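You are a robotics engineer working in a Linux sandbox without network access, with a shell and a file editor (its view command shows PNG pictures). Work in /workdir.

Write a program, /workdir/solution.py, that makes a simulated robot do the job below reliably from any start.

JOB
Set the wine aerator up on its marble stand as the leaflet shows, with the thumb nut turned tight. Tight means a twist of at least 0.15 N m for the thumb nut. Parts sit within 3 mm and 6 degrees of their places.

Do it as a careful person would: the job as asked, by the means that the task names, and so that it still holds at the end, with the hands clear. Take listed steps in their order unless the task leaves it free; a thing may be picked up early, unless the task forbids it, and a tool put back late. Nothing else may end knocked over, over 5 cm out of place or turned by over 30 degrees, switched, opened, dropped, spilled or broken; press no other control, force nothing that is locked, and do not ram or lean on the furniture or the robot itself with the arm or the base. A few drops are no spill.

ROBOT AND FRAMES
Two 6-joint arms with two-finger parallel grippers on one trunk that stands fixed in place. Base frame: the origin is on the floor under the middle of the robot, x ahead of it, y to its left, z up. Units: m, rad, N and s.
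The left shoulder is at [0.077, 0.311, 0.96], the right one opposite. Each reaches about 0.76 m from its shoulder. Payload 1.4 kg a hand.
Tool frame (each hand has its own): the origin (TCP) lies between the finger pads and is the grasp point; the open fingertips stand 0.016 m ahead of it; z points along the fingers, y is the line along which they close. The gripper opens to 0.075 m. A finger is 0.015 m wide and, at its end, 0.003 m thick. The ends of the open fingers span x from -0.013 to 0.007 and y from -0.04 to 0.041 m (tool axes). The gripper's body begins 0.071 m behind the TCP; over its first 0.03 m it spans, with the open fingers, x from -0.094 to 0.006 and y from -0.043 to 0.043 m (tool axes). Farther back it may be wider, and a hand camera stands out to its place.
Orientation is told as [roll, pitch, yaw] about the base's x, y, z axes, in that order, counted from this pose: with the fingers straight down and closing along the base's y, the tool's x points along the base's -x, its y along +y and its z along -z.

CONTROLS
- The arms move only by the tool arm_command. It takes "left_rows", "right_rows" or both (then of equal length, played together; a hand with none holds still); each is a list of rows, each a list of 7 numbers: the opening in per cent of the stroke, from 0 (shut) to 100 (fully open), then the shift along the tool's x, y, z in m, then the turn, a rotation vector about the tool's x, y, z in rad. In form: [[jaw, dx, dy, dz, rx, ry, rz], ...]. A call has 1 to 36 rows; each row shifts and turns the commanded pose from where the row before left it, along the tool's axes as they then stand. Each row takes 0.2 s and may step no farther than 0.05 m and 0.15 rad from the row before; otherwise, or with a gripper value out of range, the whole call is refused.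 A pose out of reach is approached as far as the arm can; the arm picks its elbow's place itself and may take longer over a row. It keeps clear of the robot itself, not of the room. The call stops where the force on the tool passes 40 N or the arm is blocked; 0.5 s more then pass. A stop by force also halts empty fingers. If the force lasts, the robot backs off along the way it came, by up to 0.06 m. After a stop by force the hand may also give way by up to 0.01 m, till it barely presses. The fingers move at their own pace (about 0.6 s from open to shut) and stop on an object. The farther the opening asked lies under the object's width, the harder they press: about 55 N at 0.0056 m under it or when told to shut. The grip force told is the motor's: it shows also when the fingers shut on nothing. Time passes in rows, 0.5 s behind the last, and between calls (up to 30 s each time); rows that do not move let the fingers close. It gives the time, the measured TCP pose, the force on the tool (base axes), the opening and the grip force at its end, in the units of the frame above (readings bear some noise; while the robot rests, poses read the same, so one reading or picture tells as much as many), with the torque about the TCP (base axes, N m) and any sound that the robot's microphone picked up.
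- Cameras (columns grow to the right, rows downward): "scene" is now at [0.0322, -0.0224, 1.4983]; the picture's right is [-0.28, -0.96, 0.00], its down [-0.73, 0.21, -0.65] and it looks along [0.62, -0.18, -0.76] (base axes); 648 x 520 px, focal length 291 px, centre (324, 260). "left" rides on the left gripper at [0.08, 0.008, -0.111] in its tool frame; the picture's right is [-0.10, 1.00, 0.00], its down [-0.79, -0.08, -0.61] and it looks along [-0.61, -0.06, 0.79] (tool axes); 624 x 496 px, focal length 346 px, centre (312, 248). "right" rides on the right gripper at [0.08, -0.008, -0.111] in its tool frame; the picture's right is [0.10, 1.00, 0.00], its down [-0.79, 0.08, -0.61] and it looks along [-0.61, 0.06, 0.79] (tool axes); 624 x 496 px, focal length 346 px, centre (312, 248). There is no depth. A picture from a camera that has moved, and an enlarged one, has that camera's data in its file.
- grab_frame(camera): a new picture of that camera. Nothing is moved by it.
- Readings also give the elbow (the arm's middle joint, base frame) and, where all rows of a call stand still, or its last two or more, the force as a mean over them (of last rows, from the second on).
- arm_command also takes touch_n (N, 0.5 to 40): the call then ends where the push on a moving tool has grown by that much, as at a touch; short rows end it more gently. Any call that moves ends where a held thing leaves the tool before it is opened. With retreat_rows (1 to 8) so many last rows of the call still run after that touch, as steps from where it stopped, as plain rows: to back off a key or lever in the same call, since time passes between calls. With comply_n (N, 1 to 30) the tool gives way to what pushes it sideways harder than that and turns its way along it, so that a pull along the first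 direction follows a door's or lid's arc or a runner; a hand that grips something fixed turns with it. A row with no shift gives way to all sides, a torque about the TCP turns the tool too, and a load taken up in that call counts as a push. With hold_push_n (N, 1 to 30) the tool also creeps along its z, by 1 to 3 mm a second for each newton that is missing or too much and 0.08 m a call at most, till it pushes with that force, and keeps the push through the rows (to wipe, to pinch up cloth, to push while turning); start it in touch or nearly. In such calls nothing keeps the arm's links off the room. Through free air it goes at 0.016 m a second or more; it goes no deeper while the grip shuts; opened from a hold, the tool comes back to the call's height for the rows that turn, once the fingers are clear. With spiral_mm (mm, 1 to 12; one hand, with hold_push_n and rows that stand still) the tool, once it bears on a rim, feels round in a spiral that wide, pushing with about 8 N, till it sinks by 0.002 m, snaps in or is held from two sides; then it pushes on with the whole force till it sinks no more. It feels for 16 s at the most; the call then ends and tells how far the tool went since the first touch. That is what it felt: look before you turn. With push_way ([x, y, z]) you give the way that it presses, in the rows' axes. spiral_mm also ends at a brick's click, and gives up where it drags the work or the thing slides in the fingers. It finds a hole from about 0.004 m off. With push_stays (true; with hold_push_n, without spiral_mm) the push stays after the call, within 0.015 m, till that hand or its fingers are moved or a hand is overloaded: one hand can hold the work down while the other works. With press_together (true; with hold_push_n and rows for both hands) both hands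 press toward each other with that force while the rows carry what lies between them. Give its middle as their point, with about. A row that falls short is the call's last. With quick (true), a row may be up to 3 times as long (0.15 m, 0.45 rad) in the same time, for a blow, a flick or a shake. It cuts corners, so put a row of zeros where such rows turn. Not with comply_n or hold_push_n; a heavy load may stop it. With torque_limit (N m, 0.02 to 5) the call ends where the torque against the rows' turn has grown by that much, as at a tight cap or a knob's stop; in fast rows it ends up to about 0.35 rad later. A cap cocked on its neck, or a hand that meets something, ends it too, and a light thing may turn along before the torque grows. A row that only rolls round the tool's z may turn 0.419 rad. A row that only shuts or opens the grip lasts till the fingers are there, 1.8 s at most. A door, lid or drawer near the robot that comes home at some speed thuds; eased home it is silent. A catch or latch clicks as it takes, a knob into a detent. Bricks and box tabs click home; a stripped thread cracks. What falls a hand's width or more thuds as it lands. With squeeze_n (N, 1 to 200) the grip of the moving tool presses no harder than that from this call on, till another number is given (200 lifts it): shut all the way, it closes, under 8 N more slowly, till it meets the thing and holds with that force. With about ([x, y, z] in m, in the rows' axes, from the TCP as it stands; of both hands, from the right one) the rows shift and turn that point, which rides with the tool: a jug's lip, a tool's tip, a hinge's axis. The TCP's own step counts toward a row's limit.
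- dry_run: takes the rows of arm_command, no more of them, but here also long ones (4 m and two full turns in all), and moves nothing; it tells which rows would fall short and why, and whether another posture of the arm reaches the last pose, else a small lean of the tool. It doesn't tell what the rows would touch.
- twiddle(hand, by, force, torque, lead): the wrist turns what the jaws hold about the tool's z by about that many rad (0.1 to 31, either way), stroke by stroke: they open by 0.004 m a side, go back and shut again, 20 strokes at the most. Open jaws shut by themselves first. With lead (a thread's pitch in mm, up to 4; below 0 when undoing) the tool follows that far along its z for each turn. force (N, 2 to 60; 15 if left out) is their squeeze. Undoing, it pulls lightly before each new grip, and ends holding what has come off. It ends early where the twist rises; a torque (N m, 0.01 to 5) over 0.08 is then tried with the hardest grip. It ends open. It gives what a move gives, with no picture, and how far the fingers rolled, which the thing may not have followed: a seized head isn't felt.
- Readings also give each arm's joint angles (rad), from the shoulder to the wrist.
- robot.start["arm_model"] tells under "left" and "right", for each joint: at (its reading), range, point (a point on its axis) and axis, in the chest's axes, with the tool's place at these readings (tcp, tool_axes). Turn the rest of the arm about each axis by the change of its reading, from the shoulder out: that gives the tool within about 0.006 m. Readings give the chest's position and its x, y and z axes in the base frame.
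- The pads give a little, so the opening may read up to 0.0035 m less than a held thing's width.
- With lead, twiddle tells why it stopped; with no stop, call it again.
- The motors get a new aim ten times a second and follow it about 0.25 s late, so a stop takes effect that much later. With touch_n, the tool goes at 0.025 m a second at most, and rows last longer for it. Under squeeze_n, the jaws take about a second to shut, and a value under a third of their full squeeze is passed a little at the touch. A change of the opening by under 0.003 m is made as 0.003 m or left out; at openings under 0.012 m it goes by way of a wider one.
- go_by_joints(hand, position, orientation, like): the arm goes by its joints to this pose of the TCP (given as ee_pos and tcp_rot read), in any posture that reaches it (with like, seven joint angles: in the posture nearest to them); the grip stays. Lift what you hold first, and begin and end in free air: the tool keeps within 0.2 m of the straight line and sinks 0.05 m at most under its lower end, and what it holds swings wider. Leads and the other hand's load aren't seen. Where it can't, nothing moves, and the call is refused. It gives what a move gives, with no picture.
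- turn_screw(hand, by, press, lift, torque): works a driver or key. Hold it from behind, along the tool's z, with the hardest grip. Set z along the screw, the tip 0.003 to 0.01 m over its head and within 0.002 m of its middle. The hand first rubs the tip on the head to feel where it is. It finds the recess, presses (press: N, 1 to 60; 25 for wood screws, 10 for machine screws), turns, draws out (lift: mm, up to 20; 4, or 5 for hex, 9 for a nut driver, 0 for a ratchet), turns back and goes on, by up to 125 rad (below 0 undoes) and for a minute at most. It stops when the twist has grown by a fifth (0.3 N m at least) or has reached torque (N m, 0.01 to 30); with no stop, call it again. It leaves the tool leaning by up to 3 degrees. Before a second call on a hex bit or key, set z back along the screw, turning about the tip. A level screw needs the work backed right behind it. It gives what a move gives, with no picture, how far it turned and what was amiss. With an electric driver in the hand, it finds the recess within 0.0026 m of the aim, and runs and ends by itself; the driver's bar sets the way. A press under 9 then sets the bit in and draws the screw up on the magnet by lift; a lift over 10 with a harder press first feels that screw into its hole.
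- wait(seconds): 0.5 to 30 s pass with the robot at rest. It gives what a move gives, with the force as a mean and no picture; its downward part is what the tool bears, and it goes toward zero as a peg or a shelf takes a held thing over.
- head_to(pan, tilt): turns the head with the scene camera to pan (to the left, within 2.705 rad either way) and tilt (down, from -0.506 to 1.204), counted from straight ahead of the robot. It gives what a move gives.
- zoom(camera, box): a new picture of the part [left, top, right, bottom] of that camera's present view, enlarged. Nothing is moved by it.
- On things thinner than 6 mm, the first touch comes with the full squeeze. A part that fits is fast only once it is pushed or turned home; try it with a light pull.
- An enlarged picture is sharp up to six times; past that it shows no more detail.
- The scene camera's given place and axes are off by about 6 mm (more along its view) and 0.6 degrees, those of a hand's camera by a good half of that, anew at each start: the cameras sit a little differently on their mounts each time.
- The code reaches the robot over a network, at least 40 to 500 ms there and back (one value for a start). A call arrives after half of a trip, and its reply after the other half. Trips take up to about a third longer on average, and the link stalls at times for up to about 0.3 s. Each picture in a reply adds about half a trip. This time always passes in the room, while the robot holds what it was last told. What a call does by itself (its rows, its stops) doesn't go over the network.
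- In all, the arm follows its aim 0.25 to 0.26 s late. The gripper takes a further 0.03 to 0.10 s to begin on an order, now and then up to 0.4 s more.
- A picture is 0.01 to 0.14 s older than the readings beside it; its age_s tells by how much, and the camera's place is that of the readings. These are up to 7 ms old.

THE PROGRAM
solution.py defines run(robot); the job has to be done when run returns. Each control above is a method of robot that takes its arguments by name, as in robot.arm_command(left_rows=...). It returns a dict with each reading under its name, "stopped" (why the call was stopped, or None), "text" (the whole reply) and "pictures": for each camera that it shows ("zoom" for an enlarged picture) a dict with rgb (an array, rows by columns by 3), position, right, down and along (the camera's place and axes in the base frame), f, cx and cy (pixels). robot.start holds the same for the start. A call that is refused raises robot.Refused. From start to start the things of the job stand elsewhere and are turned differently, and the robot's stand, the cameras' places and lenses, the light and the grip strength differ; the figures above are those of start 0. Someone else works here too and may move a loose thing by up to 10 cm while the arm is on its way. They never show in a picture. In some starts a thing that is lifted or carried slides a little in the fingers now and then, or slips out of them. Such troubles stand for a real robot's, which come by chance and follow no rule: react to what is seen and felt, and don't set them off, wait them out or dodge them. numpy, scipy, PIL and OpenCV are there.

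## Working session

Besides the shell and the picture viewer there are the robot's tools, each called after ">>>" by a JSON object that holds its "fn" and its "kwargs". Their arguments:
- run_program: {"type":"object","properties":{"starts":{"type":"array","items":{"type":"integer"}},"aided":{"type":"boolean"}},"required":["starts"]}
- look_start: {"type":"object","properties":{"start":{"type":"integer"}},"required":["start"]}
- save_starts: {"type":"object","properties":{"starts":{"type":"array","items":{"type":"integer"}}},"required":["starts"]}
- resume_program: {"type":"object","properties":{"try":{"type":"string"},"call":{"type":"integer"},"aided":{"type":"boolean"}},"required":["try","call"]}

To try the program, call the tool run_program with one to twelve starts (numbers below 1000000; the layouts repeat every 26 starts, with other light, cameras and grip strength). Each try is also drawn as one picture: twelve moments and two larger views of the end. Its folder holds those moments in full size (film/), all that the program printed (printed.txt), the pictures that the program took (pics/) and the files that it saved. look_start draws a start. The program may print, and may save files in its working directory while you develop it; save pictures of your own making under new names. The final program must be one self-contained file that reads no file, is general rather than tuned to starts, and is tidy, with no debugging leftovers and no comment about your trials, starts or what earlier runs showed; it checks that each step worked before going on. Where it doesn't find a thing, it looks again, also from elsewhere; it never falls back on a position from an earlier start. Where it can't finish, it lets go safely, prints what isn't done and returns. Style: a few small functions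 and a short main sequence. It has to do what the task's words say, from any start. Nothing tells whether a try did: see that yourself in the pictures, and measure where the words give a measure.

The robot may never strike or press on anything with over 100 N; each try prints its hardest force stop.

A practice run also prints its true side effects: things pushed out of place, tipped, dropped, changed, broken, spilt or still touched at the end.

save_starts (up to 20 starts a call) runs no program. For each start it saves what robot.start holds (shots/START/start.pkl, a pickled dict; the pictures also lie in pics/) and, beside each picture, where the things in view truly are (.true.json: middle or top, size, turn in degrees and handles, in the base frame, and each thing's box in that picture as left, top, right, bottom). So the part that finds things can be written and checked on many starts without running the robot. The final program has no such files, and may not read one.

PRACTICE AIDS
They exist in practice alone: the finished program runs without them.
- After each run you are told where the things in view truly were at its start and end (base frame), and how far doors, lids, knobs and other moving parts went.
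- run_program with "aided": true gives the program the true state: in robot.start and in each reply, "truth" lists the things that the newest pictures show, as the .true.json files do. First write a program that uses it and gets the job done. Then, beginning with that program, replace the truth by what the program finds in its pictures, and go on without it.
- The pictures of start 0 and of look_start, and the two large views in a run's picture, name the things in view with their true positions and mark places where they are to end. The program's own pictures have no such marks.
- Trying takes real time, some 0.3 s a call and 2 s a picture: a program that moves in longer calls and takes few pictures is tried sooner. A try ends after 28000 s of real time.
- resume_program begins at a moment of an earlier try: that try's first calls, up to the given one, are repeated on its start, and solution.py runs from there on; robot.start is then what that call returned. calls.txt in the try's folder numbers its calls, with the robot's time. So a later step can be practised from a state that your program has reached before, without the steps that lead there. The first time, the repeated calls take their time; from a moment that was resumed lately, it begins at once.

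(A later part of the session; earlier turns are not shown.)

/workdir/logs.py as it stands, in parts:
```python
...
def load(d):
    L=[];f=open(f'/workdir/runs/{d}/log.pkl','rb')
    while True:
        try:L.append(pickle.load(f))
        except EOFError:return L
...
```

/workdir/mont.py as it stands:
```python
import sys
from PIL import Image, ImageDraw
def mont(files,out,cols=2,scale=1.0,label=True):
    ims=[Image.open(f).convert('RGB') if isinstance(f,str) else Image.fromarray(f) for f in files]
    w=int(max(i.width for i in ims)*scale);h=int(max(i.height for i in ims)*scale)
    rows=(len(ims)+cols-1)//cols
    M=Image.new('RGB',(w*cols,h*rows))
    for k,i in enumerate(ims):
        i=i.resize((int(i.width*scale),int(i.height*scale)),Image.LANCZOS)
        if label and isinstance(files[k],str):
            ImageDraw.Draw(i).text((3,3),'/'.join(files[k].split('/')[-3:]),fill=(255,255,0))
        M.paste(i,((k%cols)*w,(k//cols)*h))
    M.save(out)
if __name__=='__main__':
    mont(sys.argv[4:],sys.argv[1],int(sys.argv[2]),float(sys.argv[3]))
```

View /workdir/tmp/m.png

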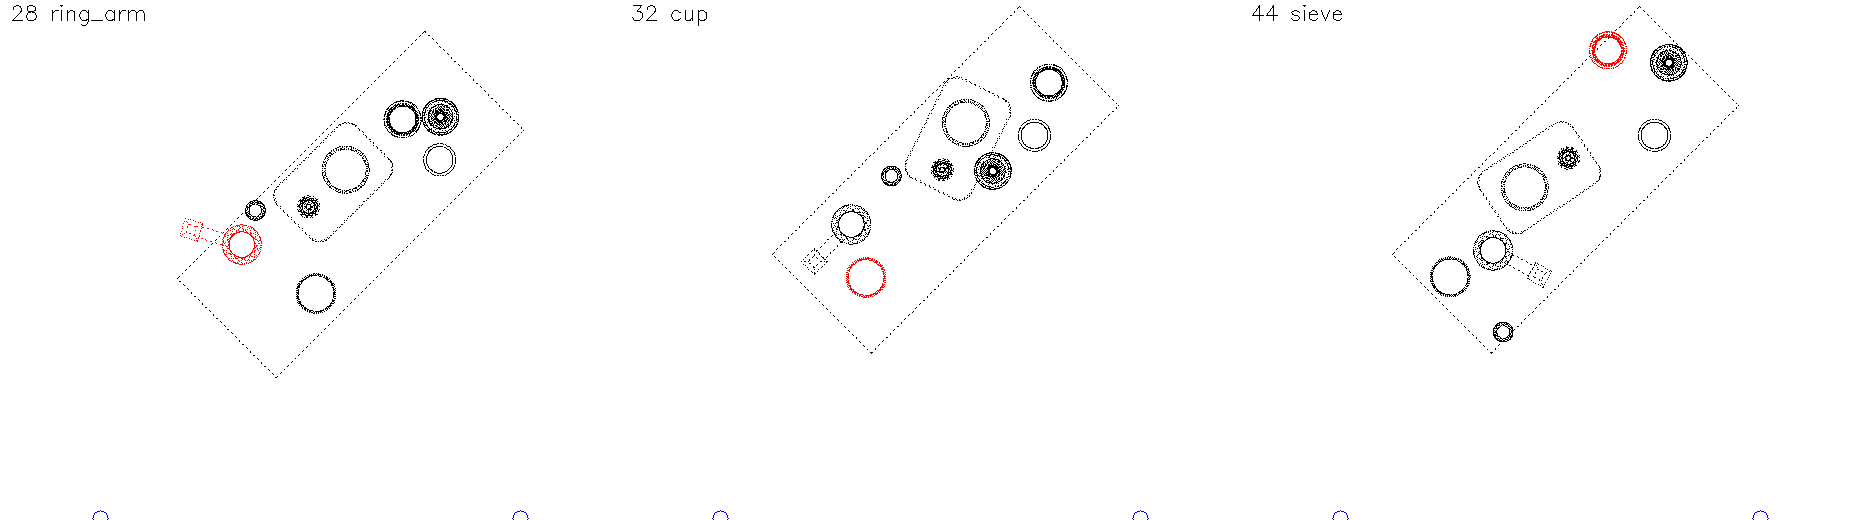

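```bash
cd /workdir && cmp solution.py old/v44/solution.py
```

```text
(no output)
```

>>> {"fn": "run_program", "kwargs": {"starts": [156,157,158,159,160,161,162,163,164,165,166,167]}}

```text
start 156: the program ran to its end; ended at 651 s after 372 calls; force stops 0; side effects: none; picture: runs/051_start156/film.png
truly, at the start (base frame, m): marble aerator stand middle [0.508, -0.005, 0.88], turned -90.0 degrees; drip cup middle [0.413, 0.125, 0.778], turned -90.0 degrees; ring arm middle [0.518, 0.17, 0.779], turned -90.0 degrees; wine aerator middle [0.417, -0.202, 0.819], turned 158.0 degrees; sediment sieve middle [0.519, -0.187, 0.781], turned 6.0 degrees; thumb nut middle [0.372, -0.006, 0.778], turned 147.0 degrees; black work board middle [0.468, 0.0, 0.796], turned -90.0 degrees; aerator leaflet middle [0.678, -0.01, 0.893], turned -90.0 degrees
truly, at the end (base frame, m): marble aerator stand middle [0.511, -0.006, 0.88], turned -91.0 degrees; drip cup middle [0.51, -0.031, 0.798], turned -46.0 degrees; ring arm middle [0.511, -0.001, 0.969], turned -91.0 degrees; wine aerator middle [0.511, -0.031, 0.957], turned 141.0 degrees; sediment sieve middle [0.51, -0.032, 1.005], turned -9.0 degrees; thumb nut middle [0.511, 0.044, 0.988], turned 163.0 degrees
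truly, parts that move: middle table drawer slides from 0 (shut) to 330 (open) mm: 0 at the start, 0 to 0 on the way, 0 at the end; left table drawer slides from 0 (shut) to 330 (open) mm: 0 at the start, 0 to 0 on the way, 0 at the end; right table drawer slides from 0 (shut) to 330 (open) mm: 0 at the start, 0 to 0 on the way, 0 at the end

start 157: the program ran to its end; ended at 587 s after 373 calls; force stops 0; side effects: none; picture: runs/051_start157/film.png
truly, at the start (base frame, m): marble aerator stand middle [0.458, 0.045, 0.88], turned -90.0 degrees; drip cup middle [0.363, 0.175, 0.778], turned -90.0 degrees; ring arm middle [0.468, 0.22, 0.779], turned -90.0 degrees; wine aerator middle [0.423, -0.083, 0.819], turned -113.0 degrees; sediment sieve middle [0.364, -0.206, 0.78], turned 53.0 degrees; thumb nut middle [0.307, 0.108, 0.772], turned 19.0 degrees; black work board middle [0.418, 0.05, 0.796], turned -90.0 degrees; aerator leaflet middle [0.628, 0.04, 0.893], turned -90.0 degrees; dip dish middle [0.62, -0.31, 0.78], turned -90.0 degrees; middle table drawer middle [0.513, 0.05, 0.639], slid to 0.0 (shut 0.0, open 0.33)
truly, at the end (base frame, m): marble aerator stand middle [0.461, 0.044, 0.88], turned -91.0 degrees; drip cup middle [0.46, 0.02, 0.798], turned -76.0 degrees; ring arm middle [0.461, 0.049, 0.969], turned -92.0 degrees; wine aerator middle [0.461, 0.02, 0.957], turned -100.0 degrees; sediment sieve middle [0.461, 0.021, 1.005], turned 159.0 degrees; thumb nut middle [0.462, 0.094, 0.988], turned -109.0 degrees; black work board middle [0.419, 0.049, 0.796], turned -90.0 degrees; dip dish middle [0.62, -0.31, 0.78], turned -90.0 degrees
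truly, parts that move: middle table drawer slides from 0 (shut) to 330 (open) mm: 0 at the start, 0 to 0 on the way, 0 at the end; left table drawer slides from 0 (shut) to 330 (open) mm: 0 at the start, 0 to 0 on the way, 0 at the end
A step failed: the ring arm is not where it was

start 158: the program ran to its end; ended at 562 s after 365 calls; force stops 0; side effects: none; picture: runs/051_start158/film.png
truly, at the start (base frame, m): marble aerator stand middle [0.469, -0.033, 0.88], turned -45.0 degrees; drip cup middle [0.362, 0.088, 0.778], turned 89.0 degrees; ring arm middle [0.336, 0.193, 0.779], turned 46.0 degrees; wine aerator middle [0.378, -0.085, 0.819], turned 66.0 degrees; sediment sieve middle [0.609, -0.225, 0.781], turned -87.0 degrees; thumb nut middle [0.257, 0.052, 0.778], turned -45.0 degrees; black work board middle [0.437, -0.058, 0.796], turned -45.0 degrees; record brush middle [0.382, 0.311, 0.771], turned -53.0 degrees; aerator leaflet middle [0.592, 0.083, 0.893], turned -45.0 degrees; coaster middle [0.283, 0.41, 0.763], turned -35.0 degrees; whisky bottle middle [0.544, 0.424, 0.911], turned -57.0 degrees; screw cap middle [0.692, 0.16, 1.127], turned 135.0 degrees; bottle stopper middle [0.456, 0.506, 1.073], turned -35.0 degrees; whisky bottle middle [0.456, 0.506, 0.943], turned -35.0 degrees
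truly, at the end (base frame, m): marble aerator stand middle [0.469, -0.034, 0.88], turned -45.0 degrees; drip cup middle [0.486, -0.051, 0.798], turned 89.0 degrees; ring arm middle [0.466, -0.031, 0.969], turned -46.0 degrees; wine aerator middle [0.487, -0.052, 0.957], turned 80.0 degrees; sediment sieve middle [0.487, -0.051, 1.005], turned -73.0 degrees; thumb nut middle [0.434, 0.001, 0.988], turned -87.0 degrees; coaster middle [0.283, 0.41, 0.763], turned -35.0 degrees; record brush middle [0.382, 0.311, 0.771], turned -53.0 degrees; coaster middle [0.198, 0.495, 0.763], turned -45.0 degrees; whisky bottle middle [0.456, 0.506, 0.943], turned -35.0 degrees; bottle stopper middle [0.544, 0.424, 1.009], turned -57.0 degrees; whisky bottle middle [0.544, 0.424, 0.911], turned -57.0 degrees; black work board middle [0.437, -0.058, 0.796], turned -45.0 degrees
truly, parts that move: power and volume knob turns from 0 (shut) to 240 (open) degrees: -0 at the start, -0 to -0 on the way, -0 at the end; pickup head turns from -9 (shut) to 2 (open) degrees: -4.1 at the start, -4.1 to -4.1 on the way, -4.1 at the end

start 159: the program ran to its end; ended at 660 s after 482 calls; force stops 0; side effects: none; picture: runs/051_start159/film.png
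truly, at the start (base frame, m): marble aerator stand middle [0.505, -0.073, 0.88], turned -90.0 degrees; drip cup middle [0.409, 0.016, 0.778], turned -96.0 degrees; ring arm middle [0.491, 0.11, 0.779], turned 96.0 degrees; wine aerator middle [0.498, -0.226, 0.819], turned 175.0 degrees; sediment sieve middle [0.387, -0.108, 0.781], turned -95.0 degrees; thumb nut middle [0.415, 0.137, 0.778], turned -90.0 degrees; black work board middle [0.465, -0.068, 0.796], turned -90.0 degrees; aerator leaflet middle [0.678, -0.01, 0.893], turned -90.0 degrees
truly, at the end (base frame, m): marble aerator stand middle [0.507, -0.071, 0.88], turned -88.0 degrees; drip cup middle [0.509, -0.096, 0.798], turned -122.0 degrees; ring arm middle [0.507, -0.066, 0.969], turned -89.0 degrees; wine aerator middle [0.509, -0.096, 0.957], turned -167.0 degrees; sediment sieve middle [0.51, -0.095, 1.005], turned -94.0 degrees; thumb nut middle [0.506, -0.021, 0.988], turned -133.0 degrees; black work board middle [0.465, -0.068, 0.796], turned -90.0 degrees
truly, parts that move: middle table drawer slides from 0 (shut) to 330 (open) mm: 0 at the start, 0 to 0 on the way, 0 at the end; right table drawer slides from 0 (shut) to 330 (open) mm: 0 at the start, 0 to 0 on the way, 0 at the end
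A step failed: stopped in row 4 (right hand): the held thing left the tool; the commanded pose is now the measured one

start 160: the program ran to its end; ended at 757 s after 487 calls; force stops 0; side effects: none; picture: runs/051_start160/film.png
truly, at the start (base frame, m): marble aerator stand middle [0.54, -0.033, 0.88], turned -45.0 degrees; drip cup middle [0.383, 0.019, 0.778], turned 165.0 degrees; ring arm middle [0.423, 0.098, 0.779], turned -45.0 degrees; wine aerator middle [0.581, -0.266, 0.819], turned 30.0 degrees; sediment sieve middle [0.483, -0.167, 0.781], turned -60.0 degrees; thumb nut middle [0.404, -0.08, 0.778], turned -110.0 degrees; record brush middle [0.452, 0.311, 0.771], turned -53.0 degrees; black work board middle [0.508, -0.058, 0.796], turned -45.0 degrees; coaster middle [0.353, 0.41, 0.763], turned -35.0 degrees; aerator leaflet middle [0.663, 0.083, 0.893], turned -45.0 degrees
truly, at the end (base frame, m): marble aerator stand middle [0.54, -0.03, 0.88], turned -43.0 degrees; drip cup middle [0.558, -0.048, 0.798], turned 166.0 degrees; ring arm middle [0.536, -0.027, 0.969], turned -43.0 degrees; wine aerator middle [0.557, -0.047, 0.957], turned 2.0 degrees; sediment sieve middle [0.558, -0.047, 1.005], turned -43.0 degrees; thumb nut middle [0.503, 0.004, 0.988], turned -105.0 degrees; coaster middle [0.353, 0.41, 0.763], turned -35.0 degrees; coaster middle [0.269, 0.495, 0.763], turned -45.0 degrees; record brush middle [0.452, 0.311, 0.771], turned -53.0 degrees; bottle stopper middle [0.527, 0.506, 1.073], turned -35.0 degrees; whisky bottle middle [0.527, 0.506, 0.943], turned -35.0 degrees; power and volume knob middle [0.466, 0.588, 0.892], turned to -0.0 degrees (shut 0.0, open 240.0); bottle stopper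 middle [0.615, 0.425, 1.009], turned -57.0 degrees; whisky bottle middle [0.615, 0.425, 0.911], turned -57.0 degrees
truly, parts that move: middle table drawer slides from 0 (shut) to 330 (open) mm: 0 at the start, 0 to 0 on the way, 0 at the end; power and volume knob turns from 0 (shut) to 240 (open) degrees: -0 at the start, -0 to -0 on the way, -0 at the end
A step failed: stopped in row 4 (right hand): the held thing left the tool; the commanded pose is now the measured one
A step failed: the ring arm is not where it was
A step failed: stopped in row 4 (right hand): the held thing left the tool; the commanded pose is now the measured one
A step failed: stopped in row 7 (right hand): the held thing left the tool; the commanded pose is now the measured one

start 161: the program ran to its end; ended at 729 s after 373 calls; force stops 0; side effects: none; picture: runs/051_start161/film.png
truly, at the start (base frame, m): marble aerator stand middle [0.508, -0.005, 0.88], turned -90.0 degrees; drip cup middle [0.399, 0.074, 0.778], turned -112.0 degrees; ring arm middle [0.518, 0.17, 0.779], turned -90.0 degrees; wine aerator middle [0.395, -0.049, 0.819], turned 67.0 degrees; sediment sieve middle [0.53, -0.181, 0.781], turned -4.0 degrees; thumb nut middle [0.558, 0.261, 0.771], turned -92.0 degrees; black work board middle [0.468, 0.0, 0.796], turned -90.0 degrees; aerator leaflet middle [0.678, -0.01, 0.893], turned -90.0 degrees
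truly, at the end (base frame, m): marble aerator stand middle [0.509, -0.005, 0.88], turned -90.0 degrees; drip cup middle [0.509, -0.029, 0.798], turned -39.0 degrees; ring arm middle [0.509, 0.0, 0.969], turned -91.0 degrees; wine aerator middle [0.51, -0.03, 0.957], turned 80.0 degrees; sediment sieve middle [0.509, -0.03, 1.005], turned 10.0 degrees; thumb nut middle [0.51, 0.045, 0.988], turned -136.0 degrees
truly, parts that move: middle table drawer slides from 0 (shut) to 330 (open) mm: 0 at the start, 0 to 0 on the way, 0 at the end; left table drawer slides from 0 (shut) to 330 (open) mm: 0 at the start, 0 to 0 on the way, 0 at the end

start 162: the program ran to its end; ended at 551 s after 365 calls; force stops 0; side effects: none; picture: runs/051_start162/film.png
truly, at the start (base frame, m): marble aerator stand middle [0.469, 0.108, 0.88], turned -45.0 degrees; drip cup middle [0.323, 0.063, 0.778], turned 137.0 degrees; ring arm middle [0.352, 0.239, 0.779], turned -45.0 degrees; wine aerator middle [0.433, -0.017, 0.819], turned -174.0 degrees; sediment sieve middle [0.574, -0.103, 0.781], turned 138.0 degrees; thumb nut middle [0.276, 0.18, 0.778], turned 129.0 degrees; black work board middle [0.437, 0.083, 0.796], turned -45.0 degrees; aerator leaflet middle [0.592, 0.225, 0.893], turned -45.0 degrees; record brush middle [0.382, 0.453, 0.771], turned -53.0 degrees; screw cap middle [0.693, 0.302, 1.127], turned 135.0 degrees; coaster middle [0.283, 0.552, 0.763], turned -35.0 degrees; middle table drawer middle [0.504, 0.151, 0.639], slid to 0.0 (shut 0.0, open 0.33); whisky bottle middle [0.544, 0.566, 0.911], turned -57.0 degrees; foil capsule middle [0.769, 0.27, 1.051], turned 135.0 degrees; bottle stopper middle [0.456, 0.647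, 1.073], turned -35.0 degrees
truly, at the end (base frame, m): marble aerator stand middle [0.47, 0.107, 0.88], turned -45.0 degrees; drip cup middle [0.487, 0.089, 0.798], turned 62.0 degrees; ring arm middle [0.466, 0.111, 0.969], turned -46.0 degrees; wine aerator middle [0.487, 0.089, 0.957], turned -159.0 degrees; sediment sieve middle [0.487, 0.089, 1.005], turned 142.0 degrees; thumb nut middle [0.435, 0.143, 0.988], turned 85.0 degrees; record brush middle [0.382, 0.453, 0.771], turned -53.0 degrees; coaster middle [0.283, 0.552, 0.763], turned -35.0 degrees; bottle stopper middle [0.544, 0.566, 1.009], turned -57.0 degrees; bottle stopper middle [0.456, 0.647, 1.073], turned -35.0 degrees; coaster middle [0.198, 0.636, 0.763], turned -45.0 degrees; whisky bottle middle [0.456, 0.647, 0.943], turned -35.0 degrees; black work board middle [0.438, 0.083, 0.796], turned -45.0 degrees; aerator leaflet middle [0.592, 0.225, 0.893], turned -45.0 degrees; whisky bottle middle [0.544, 0.566, 0.911], turned -57.0 degrees
truly, parts that move: middle table drawer slides from 0 (shut) to 330 (open) mm: 0 at the start, 0 to 0 on the way, 0 at the end; power and volume knob turns from 0 (shut) to 240 (open) degrees: -0 at the start, -0 to -0 on the way, -0 at the end

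start 163: the program ran to its end; ended at 640 s after 437 calls; force stops 0; side effects: none; picture: runs/051_start163/film.png
truly, at the start (base frame, m): marble aerator stand middle [0.557, 0.018, 0.88], turned -86.0 degrees; drip cup middle [0.427, 0.004, 0.778], turned -147.0 degrees; ring arm middle [0.568, 0.22, 0.779], turned -90.0 degrees; wine aerator middle [0.422, -0.107, 0.819], turned -115.0 degrees; sediment sieve middle [0.492, -0.207, 0.779], turned 128.0 degrees; thumb nut middle [0.468, 0.255, 0.778], turned -90.0 degrees
truly, at the end (base frame, m): marble aerator stand middle [0.559, 0.018, 0.88], turned -86.0 degrees; drip cup middle [0.561, -0.007, 0.798], turned -100.0 degrees; ring arm middle [0.558, 0.023, 0.969], turned -86.0 degrees; wine aerator middle [0.561, -0.007, 0.957], turned -111.0 degrees; sediment sieve middle [0.561, -0.006, 1.005], turned -159.0 degrees; thumb nut middle [0.555, 0.068, 0.988], turned -112.0 degrees
truly, parts that move: middle table drawer slides from 0 (shut) to 330 (open) mm: 0 at the start, 0 to 0 on the way, 0 at the end; right table drawer slides from 0 (shut) to 330 (open) mm: 0 at the start, 0 to 0 on the way, 0 at the end

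start 164: the program ran to its end; ended at 806 s after 435 calls; force stops 0; side effects: aerator body is still touched; picture: runs/051_start164/film.png
truly, at the start (base frame, m): marble aerator stand middle [0.49, -0.06, 0.88], turned -45.0 degrees; drip cup middle [0.331, -0.036, 0.778], turned -45.0 degrees; ring arm middle [0.373, 0.071, 0.779], turned -45.0 degrees; wine aerator middle [0.471, -0.193, 0.819], turned -83.0 degrees; sediment sieve middle [0.575, -0.308, 0.781], turned 120.0 degrees; thumb nut middle [0.367, -0.089, 0.778], turned 38.0 degrees; black work board middle [0.459, -0.085, 0.796], turned -45.0 degrees; record brush middle [0.417, 0.276, 0.771], turned -53.0 degrees; aerator leaflet middle [0.628, 0.048, 0.893], turned -45.0 degrees; coaster middle [0.318, 0.375, 0.763], turned -35.0 degrees; bottle stopper middle [0.58, 0.389, 1.009], turned -57.0 degrees
truly, at the end (base frame, m): marble aerator stand middle [0.491, -0.062, 0.88], turned -44.0 degrees; drip cup middle [0.509, -0.08, 0.798], turned -90.0 degrees; ring arm middle [0.487, -0.059, 0.969], turned -45.0 degrees; wine aerator middle [0.533, -0.176, 0.836], turned -13.0 degrees; sediment sieve middle [0.575, -0.309, 0.781], turned 119.0 degrees; thumb nut middle [0.455, -0.027, 0.988], turned 26.0 degrees; black work board middle [0.459, -0.086, 0.796], turned -45.0 degrees; coaster middle [0.318, 0.375, 0.763], turned -35.0 degrees; aerator leaflet middle [0.628, 0.048, 0.893], turned -45.0 degrees; coaster middle [0.233, 0.46, 0.763], turned -45.0 degrees; bottle stopper middle [0.491, 0.47, 1.073], turned -35.0 degrees; record brush middle [0.417, 0.276, 0.771], turned -53.0 degrees; whisky bottle middle [0.491, 0.47, 0.943], turned -35.0 degrees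; bottle stopper middle [0.58, 0.389, 1.009], turned -57.0 degrees; dip dish middle [0.87, -0.205, 0.78], turned -45.0 degrees; whisky bottle middle [0.58, 0.389, 0.911], turned -57.0 degrees
truly, parts that move: middle table drawer slides from 0 (shut) to 330 (open) mm: 0 at the start, 0 to 0 on the way, 0 at the end; power and volume knob turns from 0 (shut) to 240 (open) degrees: -0 at the start, -0 to -0 on the way, -0 at the end; pickup head turns from -9 (shut) to 2 (open) degrees: -4.1 at the start, -4.1 to -4.1 on the way, -4.1 at the end; speed knob turns from 0 (shut) to 60 (open) degrees: 60 at the start, 60 to 60 on the way, 60 at the end
A step failed: the aerator is not where it was
A step failed: the aerator is not where it was
A step failed: the arm has met something
A step failed: the arm has met something
A step failed: the arm has met something
A step failed: the arm has met something
A step failed: the arm has met something
A step failed: the arm has met something
A step failed: the arm has met something
A step failed: the arm has met something
A step failed: the arm has met something
A step failed: the arm has met something
A step failed: the arm has met something
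Not done: place the aerator, place the sieve

start 165: the program ran to its end; ended at 630 s after 372 calls; force stops 0; side effects: none; picture: runs/051_start165/film.png
truly, at the start (base frame, m): marble aerator stand middle [0.504, 0.036, 0.88], turned -90.0 degrees; drip cup middle [0.384, 0.077, 0.778], turned -94.0 degrees; ring arm middle [0.515, 0.211, 0.779], turned -90.0 degrees; wine aerator middle [0.502, -0.118, 0.819], turned 110.0 degrees; sediment sieve middle [0.459, -0.219, 0.778], turned 9.0 degrees; thumb nut middle [0.454, 0.214, 0.778], turned 162.0 degrees; black work board middle [0.464, 0.041, 0.796], turned -90.0 degrees; aerator leaflet middle [0.678, -0.01, 0.893], turned -90.0 degrees
truly, at the end (base frame, m): marble aerator stand middle [0.505, 0.035, 0.88], turned -91.0 degrees; drip cup middle [0.505, 0.01, 0.798], turned -63.0 degrees; ring arm middle [0.506, 0.04, 0.969], turned -91.0 degrees; wine aerator middle [0.505, 0.011, 0.957], turned 124.0 degrees; sediment sieve middle [0.505, 0.011, 1.005], turned 96.0 degrees; thumb nut middle [0.506, 0.085, 0.988], turned 148.0 degrees; black work board middle [0.464, 0.041, 0.796], turned -90.0 degrees
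truly, parts that move: middle table drawer slides from 0 (shut) to 330 (open) mm: 0 at the start, 0 to 0 on the way, 0 at the end; left table drawer slides from 0 (shut) to 330 (open) mm: 0 at the start, 0 to 0 on the way, 0 at the end; right table drawer slides from 0 (shut) to 330 (open) mm: 0 at the start, 0 to 0 on the way, 0 at the end

start 166: the program ran to its end; ended at 634 s after 393 calls; force stops 0; side effects: none; picture: runs/051_start166/film.png
truly, at the start (base frame, m): marble aerator stand middle [0.458, 0.045, 0.88], turned -90.0 degrees; drip cup middle [0.357, 0.131, 0.778], turned 91.0 degrees; ring arm middle [0.468, 0.22, 0.779], turned -90.0 degrees; wine aerator middle [0.465, -0.114, 0.819], turned 160.0 degrees; sediment sieve middle [0.371, -0.199, 0.781], turned 99.0 degrees; thumb nut middle [0.341, 0.032, 0.778], turned -70.0 degrees; black work board middle [0.418, 0.05, 0.796], turned -90.0 degrees; aerator leaflet middle [0.628, 0.04, 0.893], turned -90.0 degrees; tumbler middle [0.63, -0.46, 0.806], turned -90.0 degrees; dip dish middle [0.62, -0.31, 0.78], turned -90.0 degrees; right table drawer middle [0.513, -0.537, 0.639], slid to 0.0 (shut 0.0, open 0.33)
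truly, at the end (base frame, m): marble aerator stand middle [0.46, 0.044, 0.88], turned -91.0 degrees; drip cup middle [0.46, 0.02, 0.798], turned 121.0 degrees; ring arm middle [0.46, 0.05, 0.969], turned -91.0 degrees; wine aerator middle [0.459, 0.019, 0.957], turned 175.0 degrees; sediment sieve middle [0.459, 0.02, 1.005], turned 89.0 degrees; thumb nut middle [0.461, 0.094, 0.988], turned -84.0 degrees; black work board middle [0.419, 0.05, 0.796], turned -90.0 degrees
truly, parts that move: right table drawer slides from 0 (shut) to 330 (open) mm: 0 at the start, 0 to 0 on the way, 0 at the end; middle table drawer slides from 0 (shut) to 330 (open) mm: 0 at the start, 0 to 0 on the way, 0 at the end
A step failed: the thumb nut is not where it was
A step failed: stopped in row 5 (left hand): the held thing left the tool; the commanded pose is now the measured one

start 167: the program ran to its end; ended at 731 s after 404 calls; force stops 0; side effects: none; picture: runs/051_start167/film.png
truly, at the start (base frame, m): marble aerator stand middle [0.467, 0.035, 0.88], turned -45.0 degrees; drip cup middle [0.534, -0.081, 0.778], turned -122.0 degrees; ring arm middle [0.341, 0.164, 0.779], turned 118.0 degrees; wine aerator middle [0.343, -0.022, 0.819], turned -91.0 degrees; sediment sieve middle [0.491, -0.184, 0.781], turned 75.0 degrees; thumb nut middle [0.255, 0.121, 0.778], turned -45.0 degrees; black work board middle [0.435, 0.01, 0.796], turned -45.0 degrees; aerator leaflet middle [0.592, 0.154, 0.893], turned -45.0 degrees; record brush middle [0.382, 0.382, 0.771], turned -53.0 degrees; middle table drawer middle [0.504, 0.08, 0.639], slid to 0.0 (shut 0.0, open 0.33)
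truly, at the end (base frame, m): marble aerator stand middle [0.468, 0.034, 0.88], turned -45.0 degrees; drip cup middle [0.485, 0.016, 0.798], turned -152.0 degrees; ring arm middle [0.464, 0.037, 0.969], turned -46.0 degrees; wine aerator middle [0.485, 0.016, 0.957], turned -74.0 degrees; sediment sieve middle [0.484, 0.015, 1.005], turned 59.0 degrees; thumb nut middle [0.432, 0.069, 0.988], turned -103.0 degrees; record brush middle [0.382, 0.382, 0.771], turned -53.0 degrees; coaster middle [0.283, 0.481, 0.763], turned -35.0 degrees; coaster middle [0.198, 0.566, 0.763], turned -45.0 degrees; whisky bottle middle [0.456, 0.576, 0.943], turned -35.0 degrees; bottle stopper middle [0.544, 0.495, 1.009], turned -57.0 degrees; whisky bottle middle [0.544, 0.495, 0.911], turned -57.0 degrees; aerator leaflet middle [0.592, 0.154, 0.893], turned -45.0 degrees
truly, parts that move: middle table drawer slides from 0 (shut) to 330 (open) mm: 0 at the start, 0 to 0 on the way, 0 at the end
A step failed: the drip cup does not lie well in the hand
```

```bash
cd /workdir; sed -n 300,440p runs/051_start164/calls.txt | awk '{printf "%s:%s:%s ", $1,$2,substr($4,1,4)}'; ls runs/051_start164/pics | grep png | tail -50 | tr '\n' ' '
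```

```text
300:546.7:arm_ 301:547.0:zoom 302:548.9:arm_ 303:550.1:arm_ 304:551.3:arm_ 305:554.1:arm_ 306:555.7:arm_ 307:556.1:zoom 308:558.6:arm_ 309:562.5:arm_ 310:562.8:zoom 311:563.8:zoom 312:564.8:zoom 313:569.9:arm_ 314:570.3:zoom 315:572.2:arm_ 316:572.5:zoom 317:574.5:arm_ 318:574.9:zoom 319:576.9:arm_ 320:578.9:arm_ 321:581.1:arm_ 322:581.4:zoom 323:582.3:zoom 324:583.4:zoom 325:586.5:arm_ 326:587.6:arm_ 327:592.9:arm_ 328:593.2:zoom 329:594.2:zoom 330:595.0:zoom 331:595.8:zoom 332:599.0:arm_ 333:600.0:arm_ 334:600.4:zoom 335:606.7:arm_ 336:607.0:zoom 337:607.9:zoom 338:611.3:arm_ 339:612.5:arm_ 340:612.9:zoom 341:613.8:zoom 342:616.8:arm_ 343:619.2:arm_ 344:620.3:arm_ 345:621.4:arm_ 346:627.0:arm_ 347:628.2:arm_ 348:629.3:arm_ 349:630.3:arm_ 350:634.4:arm_ 351:634.7:zoom 352:641.2:arm_ 353:641.5:zoom 354:642.5:zoom 355:645.8:arm_ 356:647.3:arm_ 357:647.6:zoom 358:648.5:zoom 359:651.3:arm_ 360:653.5:arm_ 361:654.6:arm_ 362:655.6:arm_ 363:662.4:arm_ 364:662.6:zoom 365:668.8:arm_ 366:669.2:zoom 367:670.2:zoom 368:673.7:arm_ 369:675.1:arm_ 370:675.4:zoom 371:676.4:zoom 372:679.6:arm_ 373:682.0:arm_ 374:683.0:arm_ 375:684.0:arm_ 376:689.7:arm_ 377:691.0:arm_ 378:692.0:arm_ 379:693.0:arm_ 380:697.5:arm_ 381:697.8:zoom 382:703.9:arm_ 383:704.2:zoom 384:705.1:zoom 385:708.4:arm_ 386:710.0:arm_ 387:710.3:zoom 388:711.3:zoom 389:714.4:arm_ 390:716.6:arm_ 391:717.6:arm_ 392:718.6:arm_ 393:724.3:arm_ 394:725.5:arm_ 395:726.5:arm_ 396:727.6:arm_ 397:731.8:arm_ 398:732.1:zoom 399:739.0:arm_ 400:739.3:zoom 401:740.2:zoom 402:743.7:arm_ 403:745.1:arm_ 404:745.5:zoom 405:746.4:zoom 406:749.5:arm_ 407:751.7:arm_ 408:752.8:arm_ 409:753.8:arm_ 410:761.3:arm_ 411:761.6:zoom 412:762.6:zoom 413:765.6:arm_ 414:767.0:arm_ 415:767.4:zoom 416:768.2:zoom 417:771.3:arm_ 418:773.5:arm_ 419:774.5:arm_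 420:775.5:arm_ 421:781.5:arm_ 422:782.7:arm_ 423:783.7:arm_ 424:784.7:arm_ 425:790.8:arm_ 426:791.1:zoom 427:792.1:zoom 428:795.6:arm_ 429:797.1:arm_ 430:797.4:zoom 431:798.3:zoom 432:801.2:arm_ 433:803.4:arm_ 434:804.4:arm_ 435:805.4:arm_ 332_zoom.png 338_zoom.png 340_zoom.png 347_zoom.png 350_zoom.png 351_zoom.png 352_zoom.png 354_zoom.png 356_zoom.png 358_zoom.png 363_zoom.png 364_zoom.png 365_zoom.png 369_zoom.png 370_zoom.png 371_zoom.png 372_zoom.png 375_zoom.png 377_zoom.png 378_zoom.png 382_zoom.png 383_zoom.png 393_zoom.png 396_zoom.png 397_zoom.png 400_zoom.png 401_zoom.png 407_zoom.png 409_zoom.png 410_zoom.png 414_zoom.png 415_zoom.png 425_zoom.png 427_zoom.png 428_zoom.png 431_zoom.png 432_zoom.png 443_zoom.png 445_zoom.png 446_zoom.png 449_zoom.png 450_zoom.png 457_zoom.png 458_zoom.png 461_zoom.png 462_zoom.png 473_zoom.png 474_zoom.png 477_zoom.png 478_zoom.png 
```

View /workdir/runs/051_start164/film.png

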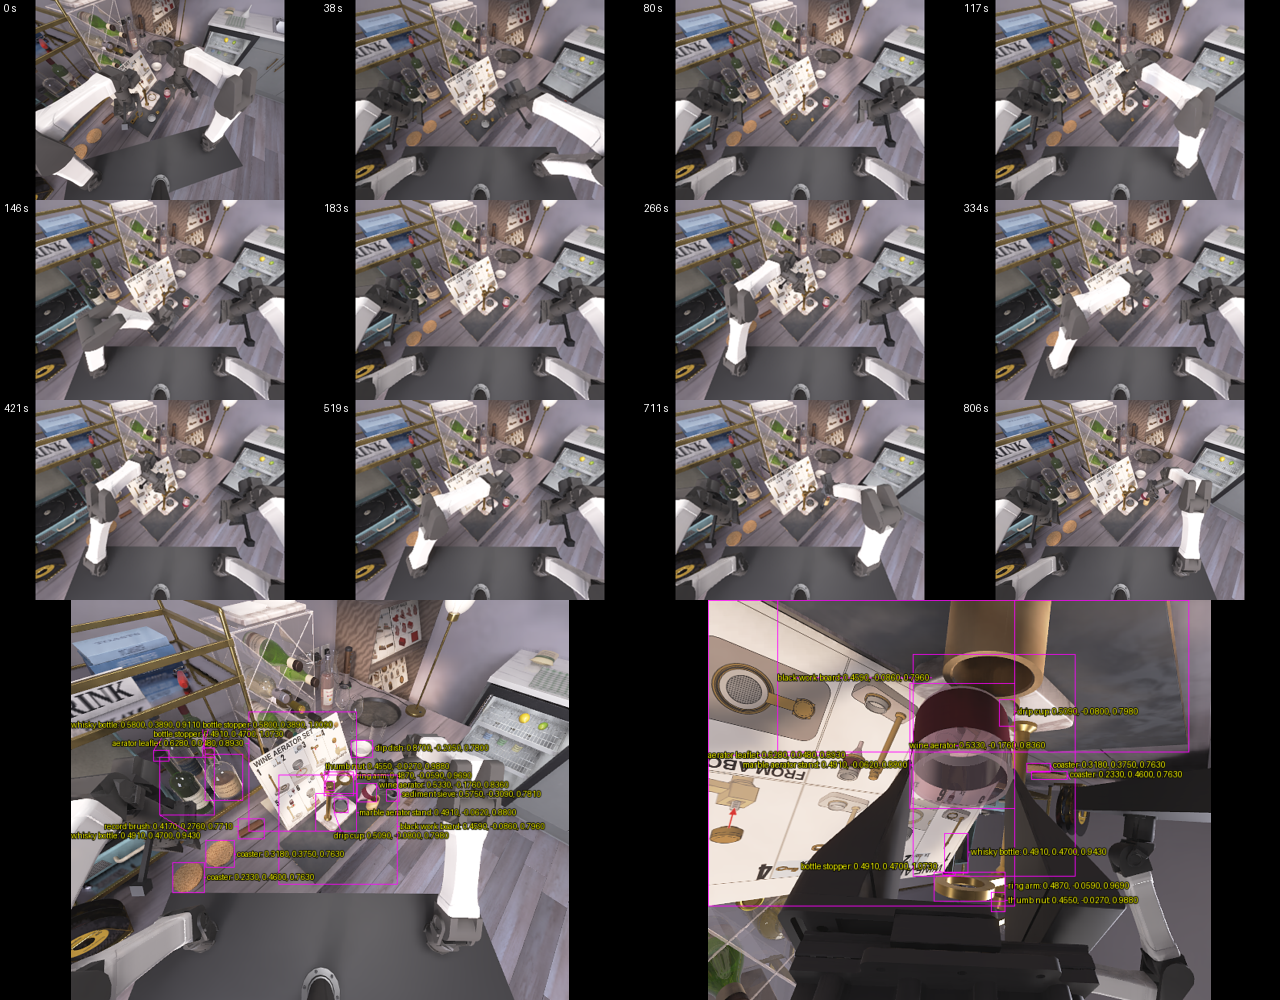

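```bash
cd /workdir && P=runs/051_start164/pics; python mont.py tmp/m.png 4 0.55 $P/354_zoom.png $P/356_zoom.png $P/358_zoom.png $P/363_zoom.png $P/364_zoom.png $P/365_zoom.png $P/370_zoom.png $P/371_zoom.png $P/372_zoom.png $P/377_zoom.png $P/382_zoom.png $P/383_zoom.png; python - <<'E'
import json,numpy as np
for n in (354,356,358,363,364,365,369,370,371,372,375,377,378,382,383):
    j=json.load(open(f'runs/051_start164/pics/{n:03d}_zoom.json')); print(n, np.round(j['position'],3), np.round(j['along'],2), round(j['f']))
E
```

```text
354 [ 0.293 -0.246  0.904] [ 0.95  0.3  -0.08] 461
356 [ 0.308 -0.246  0.894] [ 0.94  0.32 -0.07] 632
358 [ 0.33  -0.242  0.875] [ 0.94  0.33 -0.07] 545
363 [ 0.338 -0.239  0.939] [ 0.94  0.33 -0.07] 474
364 [ 0.338 -0.239  0.939] [ 0.94  0.33 -0.07] 347
365 [ 0.338 -0.239  0.939] [ 0.94  0.33 -0.07] 492
369 [0.03  0.    1.492] [ 0.58  0.   -0.81] 1595
370 [ 0.512 -0.285  0.987] [ 1.    0.05 -0.06] 474
371 [ 0.512 -0.285  0.987] [ 1.    0.05 -0.06] 349
372 [ 0.512 -0.285  0.987] [ 1.    0.05 -0.06] 492
375 [0.03  0.    1.492] [ 0.58  0.   -0.81] 1595
377 [ 0.391 -0.182  0.944] [ 0.98 -0.21 -0.06] 528
378 [ 0.391 -0.182  0.944] [ 0.98 -0.21 -0.06] 436
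382 [ 0.391 -0.181  0.902] [ 0.98 -0.21 -0.05] 527
383 [ 0.391 -0.181  0.902] [ 0.98 -0.21 -0.05] 436
```

View /workdir/tmp/m.png

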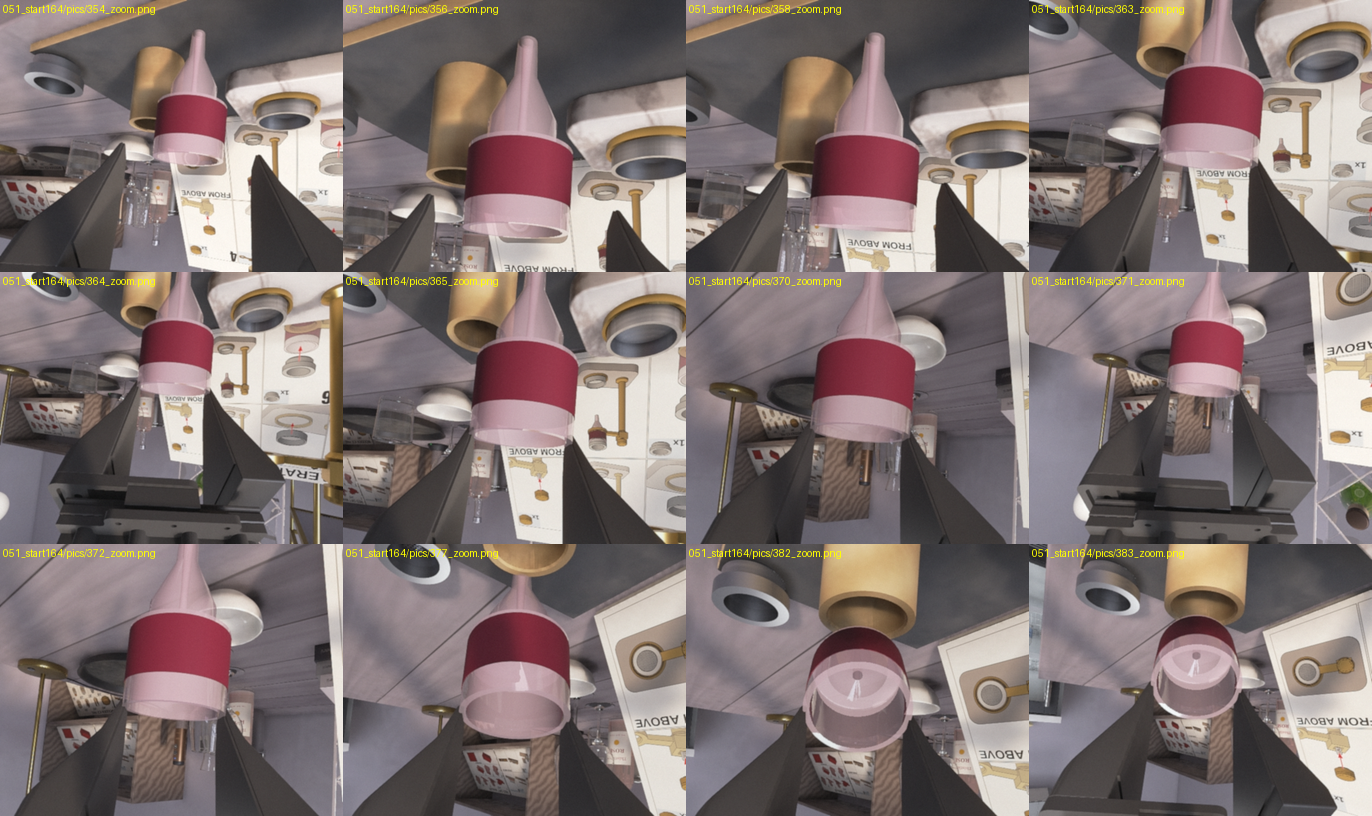

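```bash
cd /workdir && cat slides.py; python slides.py 018 019 022 035 038 039 042 049 050 2>&1 | cut -c1-170 | head -60; sed -n 140,330p geo.py
```

```text
"""dev: in-hand movement of held parts, from look snapshots"""
import sys,glob,job,harness
from job import *
for d in sorted(glob.glob(f'/workdir/runs/{sys.argv[1]}_start*')):
    out=[];first=None
    for f in sorted(glob.glob(d+'/ov/*.pkl')):
        c=harness.U(open(f,'rb')).load()[0]
        p=[h.load for h in c.hands if h.load]
        if not p: first=None; continue
        p=p[0]
        if first is None: first=p.local
        o=offset(first@frame(p.shape.middle),p.local@frame(p.shape.middle)); a=np.degrees(np.arccos(np.clip(first[:3,2]@p.local[:3,2],-1,1)))
        if norm(o[:3])>0.0025 or a>3: out.append(f"{f[-7:-4]} {p.name.split()[-1]} {(o[:3]*1000).round(1)} {a:.0f}deg"); first=p.local
    print(d.split('/')[-1],' | '.join(out))
018_start10 
018_start11 
018_start12 319 sieve [ 2.1 -1.9  2.3] 1deg
018_start2 
018_start26 032 cup [2.  0.2 1.5] 1deg
018_start27 
018_start3 
018_start5 
018_start6 
018_start7 030 cup [3.7 0.9 2.3] 3deg
018_start8 031 cup [ 5.  -0.4  4. ] 2deg | 319 sieve [ 6.  -1.   2.2] 2deg
018_start9 
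        arm = points - self.pivot - self.scale[:3] @ self.x
        return self.scale[:3] + np.cross(self.scale[3:].T, arm[:, None]).swapaxes(1, 2)


class Body:
    """A shape at a guessed pose, moved by some plays."""

    def __init__(self, shape, guess, *plays):
        self.shape, self.guess, self.plays = shape, guess, list(plays)

    @property
    def pose(self):
        T = self.guess
        for play in self.plays[::-1]:
            T = play.motion() @ T
        return T


def camera_pose(picture):
    axes = Rotation.from_matrix(np.c_[picture['right'], picture['down'], picture['along']])
    return frame(picture['position'], axes.as_matrix())


class View(Body):
    """A picture with its camera."""

    def __init__(self, picture, guess, *plays):
        super().__init__(None, guess, *plays)
        self.rgb = picture['rgb']
        self.image = cv2.GaussianBlur(self.rgb.astype(np.float32), (0, 0), 0.9)
        self.f, self.centre = picture['f'], np.array([picture['cx'], picture['cy']]) - .5
        self.size, self.maps = np.array(self.image.shape[1::-1]), None

    def project(self, points):
        local = carry(inv(self.pose), points)
        return self.centre + self.f * local[..., :2] / np.maximum(local[..., 2:], 1e-3)

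    def colours(self):
        """For each colour, the pixels at which an edge of it may lie."""
        r, g, b = np.moveaxis(self.image + 4, 2, 0)
        brass, red = (cv2.dilate(mask.astype(np.uint8), np.ones((5, 5))) > 0
                      for mask in ((r > 1.45 * b) & (g > 1.2 * b) & (r > g), (r > 1.5 * g) & (b > .95 * g)))
        return [r > 0, brass, red, ~brass]

    def distances(self):
        """For each colour and each of 12 directions, every pixel's distance from such an edge."""
        if self.maps is None:
            light = cv2.blur(self.image.mean(2), (7, 7))[..., None] + 25
            dx, dy = (cv2.Sobel(self.image, -1, *d) / light for d in ((1, 0), (0, 1)))
            edge = cv2.Canny((dx * 1000).astype(np.int16), (dy * 1000).astype(np.int16), 80, 160, L2gradient=True) > 0
            xx, yy, xy = (cv2.GaussianBlur(v.sum(2), (0, 0), 1.2) for v in (dx * dx, dy * dy, dx * dy))
            way = np.arctan2(2 * xy, xx - yy) * 6 / np.pi
            masks = [edge & mask for mask in self.colours()]
            fits = [np.abs((way - k + 6) % 12 - 6) < 1.0 for k in range(12)]
            self.maps = np.array([[cv2.distanceTransform((~(m & f)).astype(np.uint8), cv2.DIST_L2, 3).clip(0, 60) * 4
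                                   for f in fits] for m in masks]).astype(np.uint8)
        return self.maps


def hidden(view, points, bodies):
    """Which points lie behind a face of the bodies."""
    to_camera = inv(view.pose)
    points = carry(to_camera, points)
    u, out = (points[:, :2] / points[:, 2:]).astype(np.float32), np.zeros(len(points), bool)
    for body in bodies:
        T = to_camera @ body.pose
        q, n = carry(T, body.shape.quads), body.shape.normals @ T[:3, :3].T
        keep = ((q[:, 0] * n).sum(1) < 0) & (q[:, :, 2].min(1) > 0.01)
        if not keep.any():
            continue
        q, n = q[keep], n[keep]
        w = (q[..., :2] / q[..., 2:]).astype(np.float32)
        low, high = w.min(1), w.max(1)
        near = np.flatnonzero(((u >= low.min(0)) & (u <= high.max(0))).all(1) & ~out)
        x, y = u[near, :1], u[near, 1:]
        i, j = np.nonzero((x >= low[:, 0]) & (x <= high[:, 0]) & (y >= low[:, 1]) & (y <= high[:, 1]))
        i = near[i]
        side, to = np.roll(w, -1, 1)[j] - w[j], u[i, None] - w[j]
        inside = (side[..., 0] * to[..., 1] - side[..., 1] * to[..., 0] <= 1e-12).all(1)
        out[i[inside & (((points[i] - q[j, 0]) * n[j]).sum(1) < -5e-5)]] = True
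    return out


class Outline:
    """The edge points of a body that a view should show, their pixels and the normals there."""

    def __init__(self, view, body, scene, most=500, framed=True):
        shape, T = body.shape, body.pose
        sight = carry(inv(T), view.pose[:3, 3]) - shape.points
        a, b = (sight * shape.n1).sum(1) > 0, (sight * shape.n2).sum(1) > 0
        k = np.flatnonzero((a != b) | (a & shape.crease))
        points = carry(T, shape.points[k])
        u, depth = view.project(points), carry(inv(view.pose), points)[:, 2]
        seen = np.flatnonzero((depth > 0.03) & ((u > 4) & (u < view.size - 5) | (not framed)).all(1))
        seen = seen[::1 + len(seen) // (2 * most)]
        covered = hidden(view, points[seen], {body, *scene})
        seen, self.bare = seen[~covered], 1 - covered.sum() / (len(covered) + 1)
        self.view, self.body, self.index = view, body, k[seen]
        self.points, self.u, self.depth = points[seen], u[seen], depth[seen]
        self.colour, self.weight = shape.colour[self.index], np.where((a != b)[self.index], 1, .5)
        along = unit(view.project(self.points + 1e-4 * shape.tangents[self.index] @ T[:3, :3].T) - self.u)
        self.normal = np.c_[-along[:, 1], along[:, 0]]

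    def gain(self):
        """Pixels per metre that a point moves along the base's axes."""
        R, ray = self.view.pose[:3, :3], (self.u - self.view.centre) / self.view.f
        return (R.T[:2] - ray[:, :, None] * R.T[2]) * (self.view.f / self.depth)[:, None, None]

    def flow(self, play):
        sign = (play in self.body.plays) - (play in self.view.plays)
        return sign * self.gain() @ play.flow(self.points)

    def score(self, u, tolerance):
        """How well the outline, drawn at each of many sets of pixels, meets edges of its colours and directions."""
        x, y = ((u[..., k] + .5).astype(np.int32).clip(0, self.view.size[k] - 1) for k in (0, 1))
        way = np.round(np.arctan2(self.normal[:, 1], self.normal[:, 0]) * 12 / np.pi).astype(int) % 12
        near = np.clip(1 - (np.arange(256) / 4 / tolerance) ** 2, 0, 1).astype(np.float32)
        return near[self.view.distances()[self.colour, way, y, x]] @ self.weight

    def edges(self, reach):
        """Offsets and strengths of the picture's edges along each normal."""
        steps = np.arange(-reach - 2, reach + 3)
        along = np.c_[self.normal[:, 1], -self.normal[:, 0]]
        line = self.u[:, None] + self.normal[:, None] * steps[:, None]
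        profile = np.mean([cv2.remap(self.view.image, (line + t * along[:, None]).astype(np.float32), None,
                                     cv2.INTER_LINEAR, borderMode=cv2.BORDER_REPLICATE) for t in (-3, -1, 1, 3)], 0)
        slope = norm(profile[:, 2:] - profile[:, :-2], axis=2)
        before, peak, after = slope[:, :-2], slope[:, 1:-1], slope[:, 2:]
        place = steps[2:-2] + (after - before) / 2 / np.maximum(2 * peak - before - after, 1e-6)
        contrast = peak / (profile[:, 2:-2].mean(2) + 25)
        strength = np.clip((contrast - 0.03) / 0.15, 0, 1) * (peak >= before) * (peak > after)
        return np.where(strength > 0, place, 99), strength


def outlines(views, bodies, others=(), most=500):
    found = [Outline(view, body, [*bodies, *others], most) for view in views for body in bodies]
    return [o for o in found if len(o.u) > 5]


def search(views, bodies, play, others=(), tries=2000):
    """Sets one play to where the bodies' outlines fall best on the pictures' edges."""
    found = outlines(views, bodies, others, 150)
    if not found:
        return
    flows = [o.flow(play).astype(np.float32) for o in found]
    across = np.concatenate([np.einsum('ni,nij->nj', o.normal, f) for o, f in zip(found, flows)])
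    spread = across.T @ across / len(across)
    trials = RNG.normal(size=(tries, 6)) - play.x
    trials[0] = 0
    for tolerance in np.geomspace(max(np.sqrt(np.trace(spread)) / 3, 4), 2.5, 7):
        score = -0.002 * len(across) * ((trials + play.x) ** 2).sum(1)
        for o, flow in zip(found, flows):
            shifts = trials.astype(np.float32) @ flow.reshape(-1, 6).T
            score += o.score(o.u.astype(np.float32) + shifts.reshape(len(trials), -1, 2), tolerance)
        best = trials[np.argsort(-score)[:60]]
        jitter = np.linalg.cholesky(inv(spread * 12 / tolerance ** 2 + 3 * np.eye(6)))
        trials = np.r_[best, np.repeat(best, 20, 0) + RNG.normal(size=(1200, 6)) @ jitter.T]
    play.x += best[0]


def refine(views, bodies, others=(), widths=(4, 2, 1.2)):
    """Fits all plays together to the nearest edges; gives the outlines, each with the points that meet an edge."""
    plays = list(dict.fromkeys(p for item in [*views, *bodies] for p in item.plays))
    for width in widths:
        found = outlines(views, bodies, others)
        if not found:
            return []
        J = np.concatenate([np.hstack([np.einsum('ni,nij->nj', o.normal, o.flow(p)) for p in plays]) for o in found])
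        place, strength = map(np.concatenate, zip(*[o.edges(int(3 * width)) for o in found]))
        trust = np.concatenate([0.3 * o.weight ** 2 for o in found])
        x, step, rows = np.concatenate([p.x for p in plays]), np.zeros(J.shape[1]), np.arange(len(J))
        for scale in np.linspace(1, .6, 6) * width:
            miss = place - (J @ step)[:, None]
            weight = strength / (1 + (miss / scale) ** 2) ** 2
            pick = weight.argmax(1)
            w = weight[rows, pick] * trust / max(1, scale) ** 2
            doubt = inv((J.T * w) @ J + np.eye(len(x)))
            step = doubt @ (J.T @ (w * place[rows, pick]) - x)
        for play, k in zip(plays, range(0, len(x), 6)):
            play.x, play.doubt = play.x + step[k:k + 6], doubt[k:k + 6, k:k + 6]
    met = ((np.abs(miss) < 1.5) * np.minimum(3 * strength, 1)).max(1)
    for o, hits in zip(found, np.split(met, np.cumsum([len(o.u) for o in found]))):
        o.hits = hits
    return found


def share(found):
    """The share of the outlines that the pictures show."""
    return sum(o.hits @ o.weight ** 2 for o in found) / (5 + sum(o.weight @ o.weight for o in found))
```

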